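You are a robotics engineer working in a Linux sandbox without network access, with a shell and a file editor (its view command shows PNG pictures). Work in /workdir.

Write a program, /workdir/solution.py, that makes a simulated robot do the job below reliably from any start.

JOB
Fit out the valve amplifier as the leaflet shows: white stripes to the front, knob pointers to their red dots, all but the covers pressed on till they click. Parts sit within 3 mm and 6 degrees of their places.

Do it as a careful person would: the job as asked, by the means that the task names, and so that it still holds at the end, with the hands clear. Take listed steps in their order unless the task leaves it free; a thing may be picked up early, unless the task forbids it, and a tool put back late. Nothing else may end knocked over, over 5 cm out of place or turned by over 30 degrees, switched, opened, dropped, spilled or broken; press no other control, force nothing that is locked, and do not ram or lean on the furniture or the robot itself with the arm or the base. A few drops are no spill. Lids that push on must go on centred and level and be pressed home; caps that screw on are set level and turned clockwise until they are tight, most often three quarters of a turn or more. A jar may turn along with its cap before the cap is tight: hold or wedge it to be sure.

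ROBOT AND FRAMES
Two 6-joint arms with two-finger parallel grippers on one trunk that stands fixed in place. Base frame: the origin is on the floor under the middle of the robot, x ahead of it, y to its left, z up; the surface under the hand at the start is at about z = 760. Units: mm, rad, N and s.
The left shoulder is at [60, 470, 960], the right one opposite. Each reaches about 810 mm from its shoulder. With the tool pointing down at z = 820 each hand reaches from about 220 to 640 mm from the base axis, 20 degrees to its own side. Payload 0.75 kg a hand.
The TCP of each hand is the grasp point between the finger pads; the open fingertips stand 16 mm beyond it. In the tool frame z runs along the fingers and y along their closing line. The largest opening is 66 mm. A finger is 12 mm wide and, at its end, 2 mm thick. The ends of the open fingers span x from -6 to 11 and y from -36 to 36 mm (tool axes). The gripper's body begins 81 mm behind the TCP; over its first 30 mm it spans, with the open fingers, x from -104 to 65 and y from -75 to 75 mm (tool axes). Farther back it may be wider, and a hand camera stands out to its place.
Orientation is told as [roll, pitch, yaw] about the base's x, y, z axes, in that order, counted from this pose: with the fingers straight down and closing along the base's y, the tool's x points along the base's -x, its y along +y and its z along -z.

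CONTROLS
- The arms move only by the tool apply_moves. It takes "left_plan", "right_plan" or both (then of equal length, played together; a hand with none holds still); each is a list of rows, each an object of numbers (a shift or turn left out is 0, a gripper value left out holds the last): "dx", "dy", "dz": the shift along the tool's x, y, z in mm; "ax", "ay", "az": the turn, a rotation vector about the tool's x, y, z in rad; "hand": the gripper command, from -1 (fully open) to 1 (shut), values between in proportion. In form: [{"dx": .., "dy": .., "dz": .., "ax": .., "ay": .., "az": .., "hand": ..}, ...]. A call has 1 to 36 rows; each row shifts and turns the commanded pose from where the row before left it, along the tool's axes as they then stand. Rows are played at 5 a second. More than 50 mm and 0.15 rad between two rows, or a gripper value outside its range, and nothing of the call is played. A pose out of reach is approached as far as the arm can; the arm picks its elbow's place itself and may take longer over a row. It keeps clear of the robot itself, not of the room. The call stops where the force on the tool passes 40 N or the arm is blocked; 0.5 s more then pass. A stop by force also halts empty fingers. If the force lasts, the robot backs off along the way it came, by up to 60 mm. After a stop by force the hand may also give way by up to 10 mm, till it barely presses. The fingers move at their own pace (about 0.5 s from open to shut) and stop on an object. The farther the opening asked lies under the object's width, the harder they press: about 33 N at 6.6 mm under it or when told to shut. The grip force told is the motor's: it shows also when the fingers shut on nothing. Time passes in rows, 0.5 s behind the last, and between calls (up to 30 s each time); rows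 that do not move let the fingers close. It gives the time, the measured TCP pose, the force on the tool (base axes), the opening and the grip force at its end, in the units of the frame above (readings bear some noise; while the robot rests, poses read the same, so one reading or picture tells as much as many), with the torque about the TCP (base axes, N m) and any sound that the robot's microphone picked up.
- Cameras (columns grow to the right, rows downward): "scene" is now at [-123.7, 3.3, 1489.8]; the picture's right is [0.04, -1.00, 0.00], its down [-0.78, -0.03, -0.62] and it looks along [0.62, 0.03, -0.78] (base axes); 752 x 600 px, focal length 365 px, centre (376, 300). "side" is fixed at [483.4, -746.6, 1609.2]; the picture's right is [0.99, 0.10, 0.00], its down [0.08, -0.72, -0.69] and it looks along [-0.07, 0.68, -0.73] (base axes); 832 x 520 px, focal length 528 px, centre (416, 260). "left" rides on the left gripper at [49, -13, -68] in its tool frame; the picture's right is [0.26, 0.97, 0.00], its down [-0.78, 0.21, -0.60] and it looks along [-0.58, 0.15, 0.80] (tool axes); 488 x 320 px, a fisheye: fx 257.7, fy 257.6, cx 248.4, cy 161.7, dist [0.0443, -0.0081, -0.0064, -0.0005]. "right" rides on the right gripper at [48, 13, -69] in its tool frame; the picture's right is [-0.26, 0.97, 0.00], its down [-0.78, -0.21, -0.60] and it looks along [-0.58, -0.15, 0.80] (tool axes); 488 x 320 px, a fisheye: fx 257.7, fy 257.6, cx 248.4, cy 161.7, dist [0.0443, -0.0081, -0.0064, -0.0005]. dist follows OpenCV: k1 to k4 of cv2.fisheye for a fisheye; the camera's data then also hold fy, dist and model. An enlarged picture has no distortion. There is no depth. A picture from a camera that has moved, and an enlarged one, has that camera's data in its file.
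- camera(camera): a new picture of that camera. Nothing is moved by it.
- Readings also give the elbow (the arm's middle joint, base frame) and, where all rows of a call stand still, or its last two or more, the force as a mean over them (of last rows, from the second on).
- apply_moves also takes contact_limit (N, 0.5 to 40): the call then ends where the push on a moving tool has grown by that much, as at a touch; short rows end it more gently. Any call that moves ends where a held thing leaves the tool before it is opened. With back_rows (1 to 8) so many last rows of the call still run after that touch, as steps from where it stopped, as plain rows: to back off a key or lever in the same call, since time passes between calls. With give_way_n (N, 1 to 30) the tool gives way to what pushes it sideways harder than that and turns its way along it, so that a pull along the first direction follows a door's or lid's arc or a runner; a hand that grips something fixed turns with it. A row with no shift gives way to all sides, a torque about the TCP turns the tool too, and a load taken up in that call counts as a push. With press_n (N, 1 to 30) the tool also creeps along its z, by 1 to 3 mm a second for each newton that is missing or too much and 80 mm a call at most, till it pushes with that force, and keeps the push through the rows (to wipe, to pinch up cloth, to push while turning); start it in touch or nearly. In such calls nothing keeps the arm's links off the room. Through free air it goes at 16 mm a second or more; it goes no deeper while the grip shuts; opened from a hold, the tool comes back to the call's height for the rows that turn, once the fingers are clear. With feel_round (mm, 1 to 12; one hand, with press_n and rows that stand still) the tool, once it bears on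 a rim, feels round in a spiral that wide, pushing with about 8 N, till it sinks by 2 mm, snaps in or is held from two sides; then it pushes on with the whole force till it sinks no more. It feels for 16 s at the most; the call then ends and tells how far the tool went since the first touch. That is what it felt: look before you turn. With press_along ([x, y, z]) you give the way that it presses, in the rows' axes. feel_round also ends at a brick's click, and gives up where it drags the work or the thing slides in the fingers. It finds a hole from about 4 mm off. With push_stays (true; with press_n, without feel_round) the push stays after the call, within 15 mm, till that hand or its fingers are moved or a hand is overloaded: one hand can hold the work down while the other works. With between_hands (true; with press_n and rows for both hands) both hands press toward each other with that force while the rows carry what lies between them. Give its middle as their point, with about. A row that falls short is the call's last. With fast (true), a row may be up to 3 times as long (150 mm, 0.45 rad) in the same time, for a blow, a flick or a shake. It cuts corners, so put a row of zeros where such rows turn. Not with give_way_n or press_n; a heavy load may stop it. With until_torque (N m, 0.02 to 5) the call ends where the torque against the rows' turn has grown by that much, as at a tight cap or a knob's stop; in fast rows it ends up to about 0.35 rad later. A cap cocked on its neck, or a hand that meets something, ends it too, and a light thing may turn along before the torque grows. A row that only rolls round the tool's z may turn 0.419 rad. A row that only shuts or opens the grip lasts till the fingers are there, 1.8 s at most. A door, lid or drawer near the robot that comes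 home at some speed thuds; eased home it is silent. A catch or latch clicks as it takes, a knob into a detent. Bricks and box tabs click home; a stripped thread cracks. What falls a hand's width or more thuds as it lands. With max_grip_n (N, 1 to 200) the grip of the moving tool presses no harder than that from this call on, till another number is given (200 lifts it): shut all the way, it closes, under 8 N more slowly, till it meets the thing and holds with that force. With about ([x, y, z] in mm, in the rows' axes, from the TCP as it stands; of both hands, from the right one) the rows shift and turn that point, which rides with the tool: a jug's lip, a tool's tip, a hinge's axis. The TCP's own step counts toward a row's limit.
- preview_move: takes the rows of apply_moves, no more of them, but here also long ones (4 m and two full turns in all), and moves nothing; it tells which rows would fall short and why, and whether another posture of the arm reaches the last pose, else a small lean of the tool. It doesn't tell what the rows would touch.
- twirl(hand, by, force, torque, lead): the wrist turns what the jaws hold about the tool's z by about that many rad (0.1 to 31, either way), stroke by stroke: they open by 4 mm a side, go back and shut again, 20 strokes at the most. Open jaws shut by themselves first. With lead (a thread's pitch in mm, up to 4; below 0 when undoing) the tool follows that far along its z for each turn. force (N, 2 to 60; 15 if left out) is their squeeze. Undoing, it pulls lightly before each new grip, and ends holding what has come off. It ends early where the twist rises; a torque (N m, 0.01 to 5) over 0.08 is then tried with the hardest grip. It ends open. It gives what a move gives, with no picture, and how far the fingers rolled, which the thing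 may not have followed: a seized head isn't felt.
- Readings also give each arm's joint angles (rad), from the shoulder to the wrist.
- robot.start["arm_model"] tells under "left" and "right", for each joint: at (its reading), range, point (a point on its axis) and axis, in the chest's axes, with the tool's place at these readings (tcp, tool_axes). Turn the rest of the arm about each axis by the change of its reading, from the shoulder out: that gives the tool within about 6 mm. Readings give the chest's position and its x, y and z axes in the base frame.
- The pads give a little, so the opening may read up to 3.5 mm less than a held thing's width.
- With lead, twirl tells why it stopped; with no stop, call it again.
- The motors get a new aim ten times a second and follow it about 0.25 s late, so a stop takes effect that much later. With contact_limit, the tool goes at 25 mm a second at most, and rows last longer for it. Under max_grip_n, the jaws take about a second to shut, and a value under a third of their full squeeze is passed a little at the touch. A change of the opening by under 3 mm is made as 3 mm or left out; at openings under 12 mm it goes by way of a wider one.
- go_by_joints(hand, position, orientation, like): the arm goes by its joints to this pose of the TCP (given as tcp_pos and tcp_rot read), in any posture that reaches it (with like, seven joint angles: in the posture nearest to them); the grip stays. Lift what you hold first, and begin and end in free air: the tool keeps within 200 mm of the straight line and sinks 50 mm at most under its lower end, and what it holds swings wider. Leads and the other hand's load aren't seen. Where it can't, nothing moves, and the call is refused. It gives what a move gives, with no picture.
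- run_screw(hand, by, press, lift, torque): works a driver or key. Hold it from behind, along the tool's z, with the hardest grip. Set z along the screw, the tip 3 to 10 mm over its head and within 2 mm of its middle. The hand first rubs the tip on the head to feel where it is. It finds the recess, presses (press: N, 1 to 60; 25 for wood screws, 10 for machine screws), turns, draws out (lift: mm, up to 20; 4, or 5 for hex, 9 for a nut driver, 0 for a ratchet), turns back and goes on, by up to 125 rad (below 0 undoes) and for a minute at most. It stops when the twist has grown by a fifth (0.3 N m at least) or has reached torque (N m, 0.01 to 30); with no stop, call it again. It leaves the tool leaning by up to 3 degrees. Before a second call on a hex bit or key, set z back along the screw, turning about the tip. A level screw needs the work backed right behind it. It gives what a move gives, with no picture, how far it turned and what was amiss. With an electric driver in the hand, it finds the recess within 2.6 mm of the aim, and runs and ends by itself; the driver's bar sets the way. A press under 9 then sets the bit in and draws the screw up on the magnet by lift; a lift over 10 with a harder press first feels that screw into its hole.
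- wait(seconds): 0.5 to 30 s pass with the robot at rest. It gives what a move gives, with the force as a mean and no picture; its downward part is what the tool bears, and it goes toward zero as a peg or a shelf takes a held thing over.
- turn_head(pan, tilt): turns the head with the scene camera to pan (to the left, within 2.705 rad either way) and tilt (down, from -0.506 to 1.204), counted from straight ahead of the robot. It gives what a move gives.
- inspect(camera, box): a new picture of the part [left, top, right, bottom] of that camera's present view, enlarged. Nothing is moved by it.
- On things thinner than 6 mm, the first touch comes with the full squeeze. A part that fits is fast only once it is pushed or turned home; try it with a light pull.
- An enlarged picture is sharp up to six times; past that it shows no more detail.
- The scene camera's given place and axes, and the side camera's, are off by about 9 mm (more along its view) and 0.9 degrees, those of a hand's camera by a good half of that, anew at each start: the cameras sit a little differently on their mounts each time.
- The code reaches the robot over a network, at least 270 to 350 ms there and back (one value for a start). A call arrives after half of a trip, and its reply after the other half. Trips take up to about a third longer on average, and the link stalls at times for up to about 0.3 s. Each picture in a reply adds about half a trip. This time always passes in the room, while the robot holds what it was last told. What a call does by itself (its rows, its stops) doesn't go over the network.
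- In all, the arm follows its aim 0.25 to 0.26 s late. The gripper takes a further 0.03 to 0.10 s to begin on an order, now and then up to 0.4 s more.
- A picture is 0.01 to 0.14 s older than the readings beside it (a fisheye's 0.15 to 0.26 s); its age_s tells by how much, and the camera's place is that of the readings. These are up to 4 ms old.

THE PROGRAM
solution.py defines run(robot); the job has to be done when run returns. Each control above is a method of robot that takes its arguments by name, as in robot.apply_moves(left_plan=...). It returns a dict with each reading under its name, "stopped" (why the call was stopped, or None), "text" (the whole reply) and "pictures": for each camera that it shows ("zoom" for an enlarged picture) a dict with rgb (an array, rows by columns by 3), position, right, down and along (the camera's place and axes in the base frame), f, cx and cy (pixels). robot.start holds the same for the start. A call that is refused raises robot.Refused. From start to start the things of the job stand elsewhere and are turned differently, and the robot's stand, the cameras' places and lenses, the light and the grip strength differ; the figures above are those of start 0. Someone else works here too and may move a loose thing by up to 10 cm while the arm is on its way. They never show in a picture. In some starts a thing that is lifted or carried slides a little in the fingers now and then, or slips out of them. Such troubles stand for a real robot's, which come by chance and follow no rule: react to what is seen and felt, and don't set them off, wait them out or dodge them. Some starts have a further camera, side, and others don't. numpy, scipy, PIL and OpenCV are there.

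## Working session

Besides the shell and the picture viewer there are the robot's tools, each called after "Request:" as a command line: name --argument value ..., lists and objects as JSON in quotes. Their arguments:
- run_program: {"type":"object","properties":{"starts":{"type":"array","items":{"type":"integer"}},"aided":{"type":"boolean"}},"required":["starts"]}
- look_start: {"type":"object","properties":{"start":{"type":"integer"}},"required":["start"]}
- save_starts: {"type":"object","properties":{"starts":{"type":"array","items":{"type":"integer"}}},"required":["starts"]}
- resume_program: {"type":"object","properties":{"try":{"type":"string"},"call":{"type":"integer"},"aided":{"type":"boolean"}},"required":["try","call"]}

Start 0 reads:
t: 0.0
left_tcp_pos: [350.1, 228.9, 1074.9]
left_tcp_rot: [0.007, 0.009, -0.001]
left_contact_force: [0.7, 0.0, -0.5]
left_ft_torque: [-0.02, -0.01, -0.01]
left_width: 65.9
left_finger_force: 0.1
left_joint angles: [0.693, 0.07, 0.0, 1.436, 0.002, 1.649, 0.691]
left_elbow: [122.0, 419.0, 1254.8]
right_tcp_pos: [284.9, -54.9, 1054.3]
right_tcp_rot: [-0.012, 0.007, 0.002]
right_contact_force: [0.4, -0.2, -0.2]
right_ft_torque: [0.0, -0.03, 0.0]
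right_width: 65.9
right_finger_force: 0.0
right_joint angles: [1.073, 0.426, 0.0, 0.993, 0.002, 1.737, 1.072]
right_elbow: [145.2, -312.9, 1209.0]
chest position: [-0.1, 0.0, 959.9]
chest axes: [[1.0, 0.0, 0.0], [0.0, 1.0, 0.0], [0.0, 0.0, 1.0]]
head pan, tilt: [0.04, 0.902]
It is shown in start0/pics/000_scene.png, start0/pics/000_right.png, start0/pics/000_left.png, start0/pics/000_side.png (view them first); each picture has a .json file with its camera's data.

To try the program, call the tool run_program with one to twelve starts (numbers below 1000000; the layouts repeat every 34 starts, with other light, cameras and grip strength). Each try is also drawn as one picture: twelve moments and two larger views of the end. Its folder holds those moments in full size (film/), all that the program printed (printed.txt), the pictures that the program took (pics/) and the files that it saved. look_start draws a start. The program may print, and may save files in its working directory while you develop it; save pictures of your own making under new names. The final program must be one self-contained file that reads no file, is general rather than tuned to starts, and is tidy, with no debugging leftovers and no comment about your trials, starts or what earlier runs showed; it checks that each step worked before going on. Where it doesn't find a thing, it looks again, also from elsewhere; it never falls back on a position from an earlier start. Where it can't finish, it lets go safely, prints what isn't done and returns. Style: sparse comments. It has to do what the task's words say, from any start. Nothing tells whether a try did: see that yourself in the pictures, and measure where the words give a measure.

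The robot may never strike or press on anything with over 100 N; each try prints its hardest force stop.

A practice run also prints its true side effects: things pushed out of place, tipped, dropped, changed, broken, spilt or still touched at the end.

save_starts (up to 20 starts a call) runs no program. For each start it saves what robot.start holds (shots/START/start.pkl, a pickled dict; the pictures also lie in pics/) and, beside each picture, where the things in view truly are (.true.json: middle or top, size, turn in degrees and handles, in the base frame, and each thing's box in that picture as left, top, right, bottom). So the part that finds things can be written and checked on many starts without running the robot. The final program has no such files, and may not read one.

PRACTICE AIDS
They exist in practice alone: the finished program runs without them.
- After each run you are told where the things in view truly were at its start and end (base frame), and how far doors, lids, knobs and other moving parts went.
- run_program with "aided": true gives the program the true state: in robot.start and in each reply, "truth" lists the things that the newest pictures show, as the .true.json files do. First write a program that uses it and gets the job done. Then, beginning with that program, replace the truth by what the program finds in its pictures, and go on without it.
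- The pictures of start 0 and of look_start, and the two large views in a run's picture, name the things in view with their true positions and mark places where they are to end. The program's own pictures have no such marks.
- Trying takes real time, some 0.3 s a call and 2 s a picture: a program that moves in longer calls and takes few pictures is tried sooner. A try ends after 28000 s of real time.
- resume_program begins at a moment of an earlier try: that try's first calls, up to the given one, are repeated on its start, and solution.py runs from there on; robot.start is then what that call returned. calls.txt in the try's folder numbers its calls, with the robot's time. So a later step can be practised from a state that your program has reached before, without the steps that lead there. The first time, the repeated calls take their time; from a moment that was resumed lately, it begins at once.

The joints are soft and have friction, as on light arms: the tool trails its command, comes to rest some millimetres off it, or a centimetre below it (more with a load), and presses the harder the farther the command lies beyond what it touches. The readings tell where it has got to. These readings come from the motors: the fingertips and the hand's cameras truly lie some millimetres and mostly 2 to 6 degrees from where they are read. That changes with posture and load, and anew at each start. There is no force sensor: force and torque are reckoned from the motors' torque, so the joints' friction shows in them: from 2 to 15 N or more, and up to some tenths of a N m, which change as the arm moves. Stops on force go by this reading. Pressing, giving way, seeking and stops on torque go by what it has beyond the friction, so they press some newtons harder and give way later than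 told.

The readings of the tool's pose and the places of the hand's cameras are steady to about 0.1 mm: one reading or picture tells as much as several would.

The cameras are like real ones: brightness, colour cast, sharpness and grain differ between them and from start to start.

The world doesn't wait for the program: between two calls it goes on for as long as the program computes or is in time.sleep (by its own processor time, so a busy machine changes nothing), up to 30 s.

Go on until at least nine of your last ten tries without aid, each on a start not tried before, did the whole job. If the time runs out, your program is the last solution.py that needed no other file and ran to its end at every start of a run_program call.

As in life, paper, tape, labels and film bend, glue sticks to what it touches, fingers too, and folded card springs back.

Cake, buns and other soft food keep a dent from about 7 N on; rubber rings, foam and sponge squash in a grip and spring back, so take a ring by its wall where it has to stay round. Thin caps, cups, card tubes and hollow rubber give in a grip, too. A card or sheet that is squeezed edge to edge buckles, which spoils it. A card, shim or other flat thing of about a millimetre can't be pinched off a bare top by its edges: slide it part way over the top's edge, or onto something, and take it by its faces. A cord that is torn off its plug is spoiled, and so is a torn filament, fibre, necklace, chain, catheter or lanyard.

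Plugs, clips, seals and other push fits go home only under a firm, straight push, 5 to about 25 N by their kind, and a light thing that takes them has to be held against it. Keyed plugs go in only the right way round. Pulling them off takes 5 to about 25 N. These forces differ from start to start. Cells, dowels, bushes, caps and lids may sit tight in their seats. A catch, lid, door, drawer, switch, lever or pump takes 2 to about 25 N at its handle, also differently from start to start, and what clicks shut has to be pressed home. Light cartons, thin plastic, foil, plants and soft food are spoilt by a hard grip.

```bash
cd /workdir; ls -laR . | head -50; for f in start0/pics/*.json; do echo $f; cat $f; echo; done; nproc; free -g
```

```text
.:
total 16
drwxr-xr-x  4 agent agent 4096 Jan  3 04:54 .
drwxr-xr-x 22 root  root  4096 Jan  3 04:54 ..
drwxr-xr-x  2 agent agent 4096 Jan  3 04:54 pics
drwxr-xr-x  3 agent agent 4096 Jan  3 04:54 start0

./pics:
total 8
drwxr-xr-x 2 agent agent 4096 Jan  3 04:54 .
drwxr-xr-x 4 agent agent 4096 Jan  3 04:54 ..

./start0:
total 12
drwxr-xr-x 3 agent agent 4096 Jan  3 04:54 .
drwxr-xr-x 4 agent agent 4096 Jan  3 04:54 ..
drwxr-xr-x 2 agent agent 4096 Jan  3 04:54 pics

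./start0/pics:
total 1604
drwxr-xr-x 2 agent agent   4096 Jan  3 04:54 .
drwxr-xr-x 3 agent agent   4096 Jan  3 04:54 ..
-rw-r--r-- 1 agent agent    272 Jan  1  1970 000_left.json
-rw-r--r-- 1 agent agent 224903 Jan  1  1970 000_left.png
-rw-r--r-- 1 agent agent    275 Jan  1  1970 000_right.json
-rw-r--r-- 1 agent agent 275702 Jan  1  1970 000_right.png
-rw-r--r-- 1 agent agent    194 Jan  1  1970 000_scene.json
-rw-r--r-- 1 agent agent 527136 Jan  1  1970 000_scene.png
-rw-r--r-- 1 agent agent    194 Jan  1  1970 000_side.json
-rw-r--r-- 1 agent agent 581655 Jan  1  1970 000_side.png
start0/pics/000_left.json
{"position": [301.8, 215.9, 1144.1], "right": [-0.2546, 0.967, 0.0082], "down": [0.781, 0.2006, 0.5913], "along": [0.5702, 0.1569, -0.8063], "f": 257.7, "cx": 248.4, "cy": 161.7, "fy": 257.6, "dist": [0.0443, -0.0081, -0.0064, -0.0005], "model": "fisheye", "age_s": 0.167}
start0/pics/000_right.json
{"position": [237.0, -41.4, 1123.6], "right": [0.2541, 0.9671, -0.014], "down": [0.7801, -0.1963, 0.5942], "along": [0.5718, -0.1618, -0.8043], "f": 257.7, "cx": 248.4, "cy": 161.7, "fy": 257.6, "dist": [0.0443, -0.0081, -0.0064, -0.0005], "model": "fisheye", "age_s": 0.226}
start0/pics/000_scene.json
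{"position": [-123.7, 3.3, 1489.8], "right": [0.0403, -0.9992, 0.0], "down": [-0.7841, -0.0316, -0.6198], "along": [0.6193, 0.025, -0.7848], "f": 365.2, "cx": 376.0, "cy": 300.0, "age_s": 0.015}
start0/pics/000_side.json
{"position": [483.4, -746.6, 1609.2], "right": [0.9946, 0.1037, 0.0], "down": [0.0754, -0.723, -0.6867], "along": [-0.0712, 0.683, -0.7269], "f": 528.1, "cx": 416.0, "cy": 260.0, "age_s": 0.036}
2
               total        used        free      shared  buff/cache   available
Mem:               3           0           3           0           0           3
Swap:              0           0           0
```

View /workdir/start0/pics/000_scene.png

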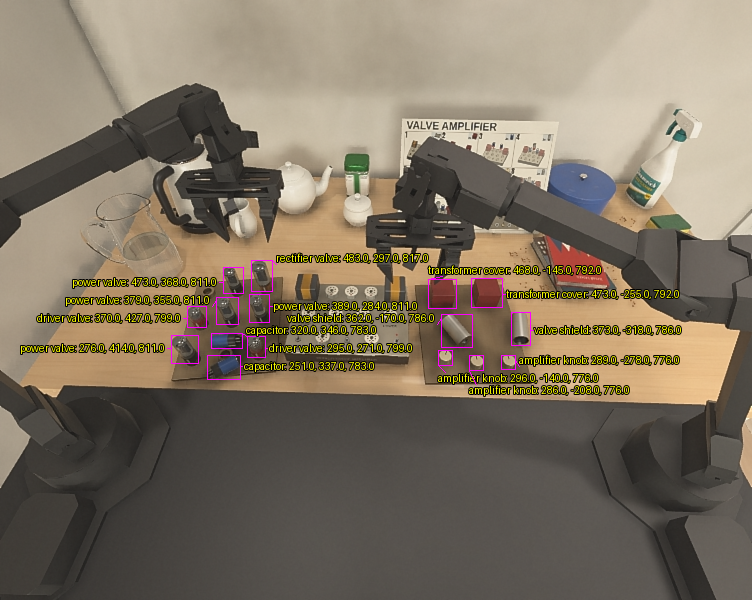

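View /workdir/start0/pics/000_side.png

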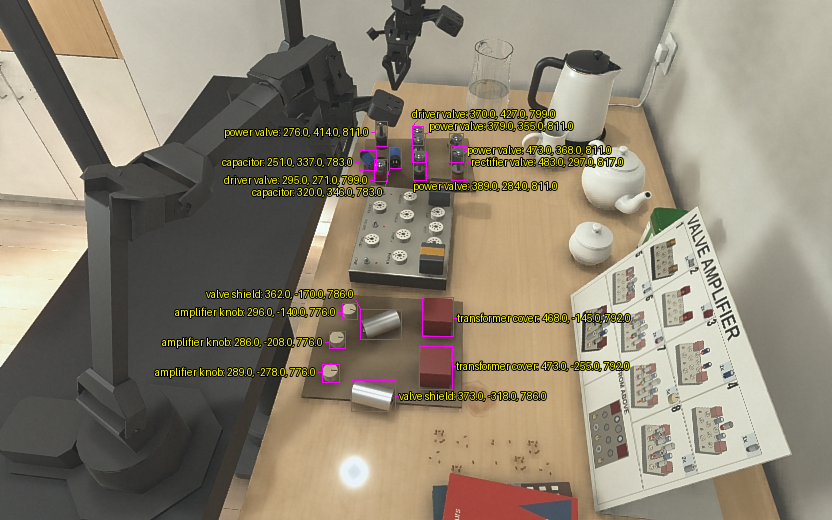

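View /workdir/start0/pics/000_right.png

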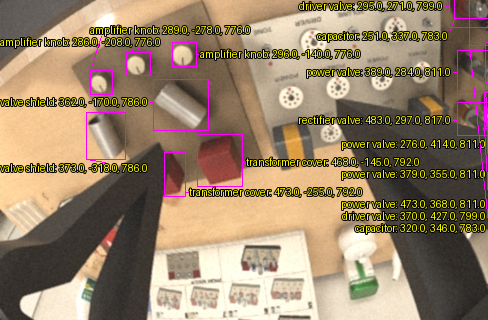

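View /workdir/start0/pics/000_left.png

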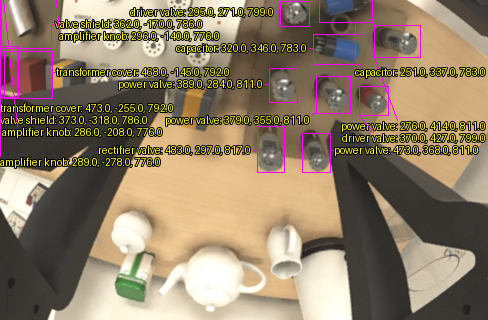

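Request:
save_starts --starts '[0,1,2,3,4,5,6,7,8,9,10,11,12,13,14,15,16,17,18,19]'

```text
shots/0: start.pkl, pics/000_scene.true.json, pics/000_right.true.json, pics/000_left.true.json, pics/000_side.true.json
shots/1: start.pkl, pics/000_scene.true.json, pics/000_right.true.json, pics/000_left.true.json, pics/000_side.true.json
shots/2: start.pkl, pics/000_scene.true.json, pics/000_right.true.json, pics/000_left.true.json, pics/000_side.true.json
shots/3: start.pkl, pics/000_scene.true.json, pics/000_right.true.json, pics/000_left.true.json, pics/000_side.true.json
shots/4: start.pkl, pics/000_scene.true.json, pics/000_right.true.json, pics/000_left.true.json, pics/000_side.true.json
shots/5: start.pkl, pics/000_scene.true.json, pics/000_right.true.json, pics/000_left.true.json, pics/000_side.true.json
shots/6: start.pkl, pics/000_scene.true.json, pics/000_right.true.json, pics/000_left.true.json, pics/000_side.true.json
shots/7: start.pkl, pics/000_scene.true.json, pics/000_right.true.json, pics/000_left.true.json, pics/000_side.true.json
shots/8: start.pkl, pics/000_scene.true.json, pics/000_right.true.json, pics/000_left.true.json, pics/000_side.true.json
shots/9: start.pkl, pics/000_scene.true.json, pics/000_right.true.json, pics/000_left.true.json, pics/000_side.true.json
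shots/10: start.pkl, pics/000_scene.true.json, pics/000_right.true.json, pics/000_left.true.json, pics/000_side.true.json
shots/11: start.pkl, pics/000_scene.true.json, pics/000_right.true.json, pics/000_left.true.json, pics/000_side.true.json
shots/12: start.pkl, pics/000_scene.true.json, pics/000_right.true.json, pics/000_left.true.json, pics/000_side.true.json
shots/13: start.pkl, pics/000_scene.true.json, pics/000_right.true.json, pics/000_left.true.json, pics/000_side.true.json
shots/14: start.pkl, pics/000_scene.true.json, pics/000_right.true.json, pics/000_left.true.json, pics/000_side.true.json
shots/15: start.pkl, pics/000_scene.true.json, pics/000_right.true.json, pics/000_left.true.json, pics/000_side.true.json
shots/16: start.pkl, pics/000_scene.true.json, pics/000_right.true.json, pics/000_left.true.json, pics/000_side.true.json
shots/17: start.pkl, pics/000_scene.true.json, pics/000_right.true.json, pics/000_left.true.json, pics/000_side.true.json
shots/18: start.pkl, pics/000_scene.true.json, pics/000_right.true.json, pics/000_left.true.json, pics/000_side.true.json
shots/19: start.pkl, pics/000_scene.true.json, pics/000_right.true.json, pics/000_left.true.json, pics/000_side.true.json
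```

Request:
look_start --start 1

```text
t: 0.0
left_tcp_pos: [351.7, 226.5, 1076.4]
left_tcp_rot: [0.007, 0.009, 0.0]
left_contact_force: [-1.0, 0.4, 0.7]
left_ft_torque: [0.01, -0.02, -0.02]
left_width: 66.0
left_finger_force: 0.0
left_joint angles: [0.695, 0.079, 0.0, 1.419, 0.002, 1.656, 0.693]
left_elbow: [123.8, 417.0, 1254.0]
right_tcp_pos: [343.5, -83.6, 993.3]
right_tcp_rot: [-0.01, 0.009, 0.0]
right_contact_force: [-0.2, 0.4, 1.4]
right_ft_torque: [0.0, 0.06, 0.03]
right_width: 66.0
right_finger_force: 0.1
right_joint angles: [0.937, 0.443, 0.0, 1.169, 0.002, 1.545, 0.935]
right_elbow: [168.2, -323.1, 1205.9]
chest position: [0.1, -0.0, 960.0]
chest axes: [[1.0, 0.0, 0.0], [0.0, 1.0, 0.0], [0.0, 0.0, 1.0]]
head pan, tilt: [0.0, 0.822]
pictures: runs/002_start1/pics/000_scene.png, runs/002_start1/pics/000_right.png, runs/002_start1/pics/000_left.png, runs/002_start1/pics/000_side.png
```

```bash
cd /workdir; ls shots/0 shots/0/pics; cat shots/0/pics/000_scene.true.json; echo; python3 -c "
import pickle
d=pickle.load(open('shots/0/start.pkl','rb'))
for k,v in d.items():
    if k=='pictures':
        for c,p in v.items(): print(c,{a:(b if a!='rgb' else b.shape) for a,b in p.items()})
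    else: print(k,':',v)
"; python3 -V; pip list 2>/dev/null
```

```text
shots/0:
pics
start.pkl

shots/0/pics:
000_left.json
000_left.png
000_left.true.json
000_right.json
000_right.png
000_right.true.json
000_scene.json
000_scene.png
000_scene.true.json
000_side.json
000_side.png
000_side.true.json
{"time_s": 0.0, "things": [{"name": "transformer cover", "centre": [468.0, -145.0, 792.0], "size": [54.0, 54.0, 48.0], "yaw": -88.0, "tilt": 0, "foot_top_z": [768.0, 816.0], "box": [428, 279, 456, 308]}, {"name": "transformer cover", "centre": [473.0, -255.0, 792.0], "size": [54.0, 54.0, 48.0], "yaw": -88.0, "tilt": 0, "foot_top_z": [768.0, 816.0], "box": [471, 278, 502, 307]}, {"name": "power valve", "centre": [276.0, 414.0, 811.0], "size": [30.0, 30.0, 83.0], "yaw": -82.0, "tilt": 0, "foot_top_z": [769.0, 853.0], "box": [171, 335, 198, 363]}, {"name": "power valve", "centre": [379.0, 355.0, 811.0], "size": [30.0, 30.0, 83.0], "yaw": -82.0, "tilt": 0, "foot_top_z": [769.0, 853.0], "box": [216, 297, 238, 324]}, {"name": "power valve", "centre": [389.0, 284.0, 811.0], "size": [30.0, 30.0, 83.0], "yaw": -82.0, "tilt": 0, "foot_top_z": [769.0, 853.0], "box": [249, 294, 269, 322]}, {"name": "power valve", "centre": [473.0, 368.0, 811.0], "size": [30.0, 30.0, 83.0], "yaw": -82.0, "tilt": 0, "foot_top_z": [769.0, 853.0], "box": [223, 267, 243, 293]}, {"name": "driver valve", "centre": [295.0, 271.0, 799.0], "size": [30.0, 30.0, 59.0], "yaw": -82.0, "tilt": 0, "foot_top_z": [769.0, 829.0], "box": [247, 336, 265, 357]}, {"name": "driver valve", "centre": [370.0, 427.0, 799.0], "size": [30.0, 30.0, 59.0], "yaw": -82.0, "tilt": 0, "foot_top_z": [769.0, 829.0], "box": [187, 306, 206, 327]}, {"name": "rectifier valve", "centre": [483.0, 297.0, 817.0], "size": [36.0, 36.0, 95.0], "yaw":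 -82.0, "tilt": 0, "foot_top_z": [769.0, 865.0], "box": [251, 260, 272, 291]}, {"name": "capacitor", "centre": [251.0, 337.0, 783.0], "size": [30.0, 30.0, 64.0], "yaw": -51.0, "tilt": 90, "foot_top_z": [768.0, 798.0], "box": [207, 355, 240, 379]}, {"name": "capacitor", "centre": [320.0, 346.0, 783.0], "size": [30.0, 30.0, 64.0], "yaw": 100.0, "tilt": 90, "foot_top_z": [768.0, 798.0], "box": [211, 333, 242, 348]}, {"name": "valve shield", "centre": [362.0, -170.0, 786.0], "size": [37.0, 37.0, 68.0], "yaw": -157.0, "tilt": 90, "foot_top_z": [768.0, 805.0], "box": [441, 314, 472, 347]}, {"name": "valve shield", "centre": [373.0, -318.0, 786.0], "size": [37.0, 37.0, 68.0], "yaw": 60.0, "tilt": 90, "foot_top_z": [768.0, 805.0], "box": [511, 312, 530, 345]}, {"name": "amplifier knob", "centre": [296.0, -140.0, 776.0], "size": [27.0, 27.0, 17.0], "yaw": -107.0, "tilt": 0, "foot_top_z": [768.0, 785.0], "box": [438, 350, 452, 365]}, {"name": "amplifier knob", "centre": [286.0, -208.0, 776.0], "size": [27.0, 27.0, 17.0], "yaw": -88.0, "tilt": 0, "foot_top_z": [768.0, 785.0], "box": [469, 355, 483, 370]}, {"name": "amplifier knob", "centre": [289.0, -278.0, 776.0], "size": [27.0, 27.0, 17.0], "yaw": -88.0, "tilt": 0, "foot_top_z": [768.0, 785.0], "box": [501, 355, 515, 369]}]}
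stopped : None
text : t: 0.0
left_tcp_pos: [350.1, 228.9, 1074.9]
left_tcp_rot: [0.007, 0.009, -0.001]
left_contact_force: [0.7, 0.0, -0.5]
left_ft_torque: [-0.02, -0.01, -0.01]
left_width: 65.9
left_finger_force: 0.1
left_joint angles: [0.693, 0.07, 0.0, 1.436, 0.002, 1.649, 0.691]
left_elbow: [122.0, 419.0, 1254.8]
right_tcp_pos: [284.9, -54.9, 1054.3]
right_tcp_rot: [-0.012, 0.007, 0.002]
right_contact_force: [0.4, -0.2, -0.2]
right_ft_torque: [0.0, -0.03, 0.0]
right_width: 65.9
right_finger_force: 0.0
right_joint angles: [1.073, 0.426, 0.0, 0.993, 0.002, 1.737, 1.072]
right_elbow: [145.2, -312.9, 1209.0]
chest position: [-0.1, 0.0, 959.9]
chest axes: [[1.0, 0.0, 0.0], [0.0, 1.0, 0.0], [0.0, 0.0, 1.0]]
head pan, tilt: [0.04, 0.902]
t : 0.0
left_tcp_pos : [350.1, 228.9, 1074.9]
left_tcp_rot : [0.007, 0.009, -0.001]
left_contact_force : [0.7, 0.0, -0.5]
left_ft_torque : [-0.02, -0.01, -0.01]
left_width : 65.9
left_finger_force : 0.1
left_joint angles : [0.693, 0.07, 0.0, 1.436, 0.002, 1.649, 0.691]
left_elbow : [122.0, 419.0, 1254.8]
right_tcp_pos : [284.9, -54.9, 1054.3]
right_tcp_rot : [-0.012, 0.007, 0.002]
right_contact_force : [0.4, -0.2, -0.2]
right_ft_torque : [0.0, -0.03, 0.0]
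right_width : 65.9
right_finger_force : 0.0
right_joint angles : [1.073, 0.426, 0.0, 0.993, 0.002, 1.737, 1.072]
right_elbow : [145.2, -312.9, 1209.0]
chest position : [-0.1, 0.0, 959.9]
chest axes : [[1.0, 0.0, 0.0], [0.0, 1.0, 0.0], [0.0, 0.0, 1.0]]
head pan, tilt : [0.04, 0.902]
scene {'position': array([-123.7,    3.3, 1489.8]), 'right': array([ 0.0403, -0.9992,  0.    ]), 'down': array([-0.7841, -0.0316, -0.6198]), 'along': array([ 0.6193,  0.025 , -0.7848]), 'f': 365.2, 'cx': 376.0, 'cy': 300.0, 'age_s': 0.015, 'rgb': (600, 752, 3)}
right {'position': array([ 237. ,  -41.4, 1123.6]), 'right': array([ 0.2541,  0.9671, -0.014 ]), 'down': array([ 0.7801, -0.1963,  0.5942]), 'along': array([ 0.5718, -0.1618, -0.8043]), 'f': 257.7, 'cx': 248.4, 'cy': 161.7, 'fy': 257.6, 'dist': array([ 0.0443, -0.0081, -0.0064, -0.0005]), 'model': 'fisheye', 'age_s': 0.226, 'rgb': (320, 488, 3)}
left {'position': array([ 301.8,  215.9, 1144.1]), 'right': array([-0.2546,  0.967 ,  0.0082]), 'down': array([0.781 , 0.2006, 0.5913]), 'along': array([ 0.5702,  0.1569, -0.8063]), 'f': 257.7, 'cx': 248.4, 'cy': 161.7, 'fy': 257.6, 'dist': array([ 0.0443, -0.0081, -0.0064, -0.0005]), 'model': 'fisheye', 'age_s': 0.167, 'rgb': (320, 488, 3)}
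side {'position': array([ 483.4, -746.6, 1609.2]), 'right': array([0.9946, 0.1037, 0.    ]), 'down': array([ 0.0754, -0.723 , -0.6867]), 'along': array([-0.0712,  0.683 , -0.7269]), 'f': 528.1, 'cx': 416.0, 'cy': 260.0, 'age_s': 0.036, 'rgb': (520, 832, 3)}
arm_model : {'left': {'at': [0.69272, 0.06929, 0.0, 1.43588, 0.00087, 1.64881, 0.69028], 'range': [[-3.05433, 3.05433], [-1.81514, 1.22173], [0.0, 0.0], [0.03491, 3.10669], [-3.05433, 3.05433], [-1.8326, 2.19911], [-3.05433, 3.05433]], 'point': [[60.0, 470.0, -48.1], [60.0, 470.0, 0.0], [60.0, 470.0, 0.0], [121.7, 418.8, 295.2], [275.3, 291.4, 308.3], [352.1, 227.6, 314.8], [351.0, 228.4, 210.1]], 'axis': [[0.0, 0.0, -1.0], [0.6386, 0.7696, 0.0], [0.0, 0.0, 0.0], [0.6386, 0.7696, 0.0], [-0.7679, 0.6372, -0.0655], [0.6386, 0.7695, -0.0009], [0.0102, -0.0073, 0.9999]], 'slides': [False, False, False, False, False, False, False], 'tcp': [350.1, 229.1, 115.1], 'tool_axes': [[-1.0, 0.0015, 0.0094], [0.0016, 1.0, 0.0073], [-0.0094, 0.0073, -0.9999]]}, 'right': {'at': [1.07425, 0.42603, 0.0, 0.99239, 0.0014, 1.7373, 1.07181], 'range': [[-3.05433, 3.05433], [-1.81514, 1.22173], [0.0, 0.0], [0.03491, 3.10669], [-3.05433, 3.05433], [-1.8326, 2.19911], [-3.05433, 3.05433]], 'point': [[60.0, -470.0, -48.0], [60.0, -470.0, 0.0], [60.0, -470.0, 0.0], [144.9, -313.3, 248.6], [239.1, -139.5, 278.9], [286.2, -52.6, 294.1], [285.3, -53.8, 189.4]], 'axis': [[0.0, 0.0, 1.0], [-0.8792, 0.4764, 0.0], [0.0, 0.0, 0.0], [-0.8792, 0.4764, 0.0], [0.4709, 0.869, 0.1517], [-0.8793, 0.4762, 0.0014], [-0.008, -0.0118, -0.9999]], 'slides': [False, False, False, False, False, False, False], 'tcp': [284.7, -54.9, 94.4], 'tool_axes': [[-1.0, -0.0018, 0.0072], [-0.0019, 0.9999, -0.0117], [-0.0072, -0.0118, -0.9999]]}}
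Python 3.13.15
```

View /workdir/runs/002_start1/pics/000_scene.png

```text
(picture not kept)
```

View /workdir/shots/0/pics/000_scene.png

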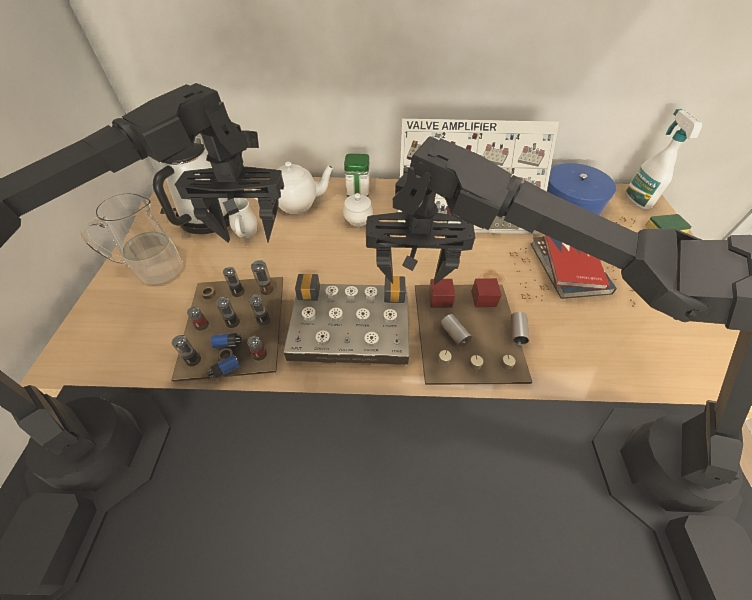

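Request:
save_starts --starts '[20,21,22,23,24,25,26,27,28,29,30,31,32,33,34,35]'

```text
shots/20: start.pkl, pics/000_scene.true.json, pics/000_right.true.json, pics/000_left.true.json, pics/000_side.true.json
shots/21: start.pkl, pics/000_scene.true.json, pics/000_right.true.json, pics/000_left.true.json, pics/000_side.true.json
shots/22: start.pkl, pics/000_scene.true.json, pics/000_right.true.json, pics/000_left.true.json, pics/000_side.true.json
shots/23: start.pkl, pics/000_scene.true.json, pics/000_right.true.json, pics/000_left.true.json, pics/000_side.true.json
shots/24: start.pkl, pics/000_scene.true.json, pics/000_right.true.json, pics/000_left.true.json, pics/000_side.true.json
shots/25: start.pkl, pics/000_scene.true.json, pics/000_right.true.json, pics/000_left.true.json, pics/000_side.true.json
shots/26: start.pkl, pics/000_scene.true.json, pics/000_right.true.json, pics/000_left.true.json, pics/000_side.true.json
shots/27: start.pkl, pics/000_scene.true.json, pics/000_right.true.json, pics/000_left.true.json, pics/000_side.true.json
shots/28: start.pkl, pics/000_scene.true.json, pics/000_right.true.json, pics/000_left.true.json, pics/000_side.true.json
shots/29: start.pkl, pics/000_scene.true.json, pics/000_right.true.json, pics/000_left.true.json, pics/000_side.true.json
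shots/30: start.pkl, pics/000_scene.true.json, pics/000_right.true.json, pics/000_left.true.json, pics/000_side.true.json
shots/31: start.pkl, pics/000_scene.true.json, pics/000_right.true.json, pics/000_left.true.json, pics/000_side.true.json
shots/32: start.pkl, pics/000_scene.true.json, pics/000_right.true.json, pics/000_left.true.json, pics/000_side.true.json
shots/33: start.pkl, pics/000_scene.true.json, pics/000_right.true.json, pics/000_left.true.json, pics/000_side.true.json
shots/34: start.pkl, pics/000_scene.true.json, pics/000_right.true.json, pics/000_left.true.json, pics/000_side.true.json
shots/35: start.pkl, pics/000_scene.true.json, pics/000_right.true.json, pics/000_left.true.json, pics/000_side.true.json
```

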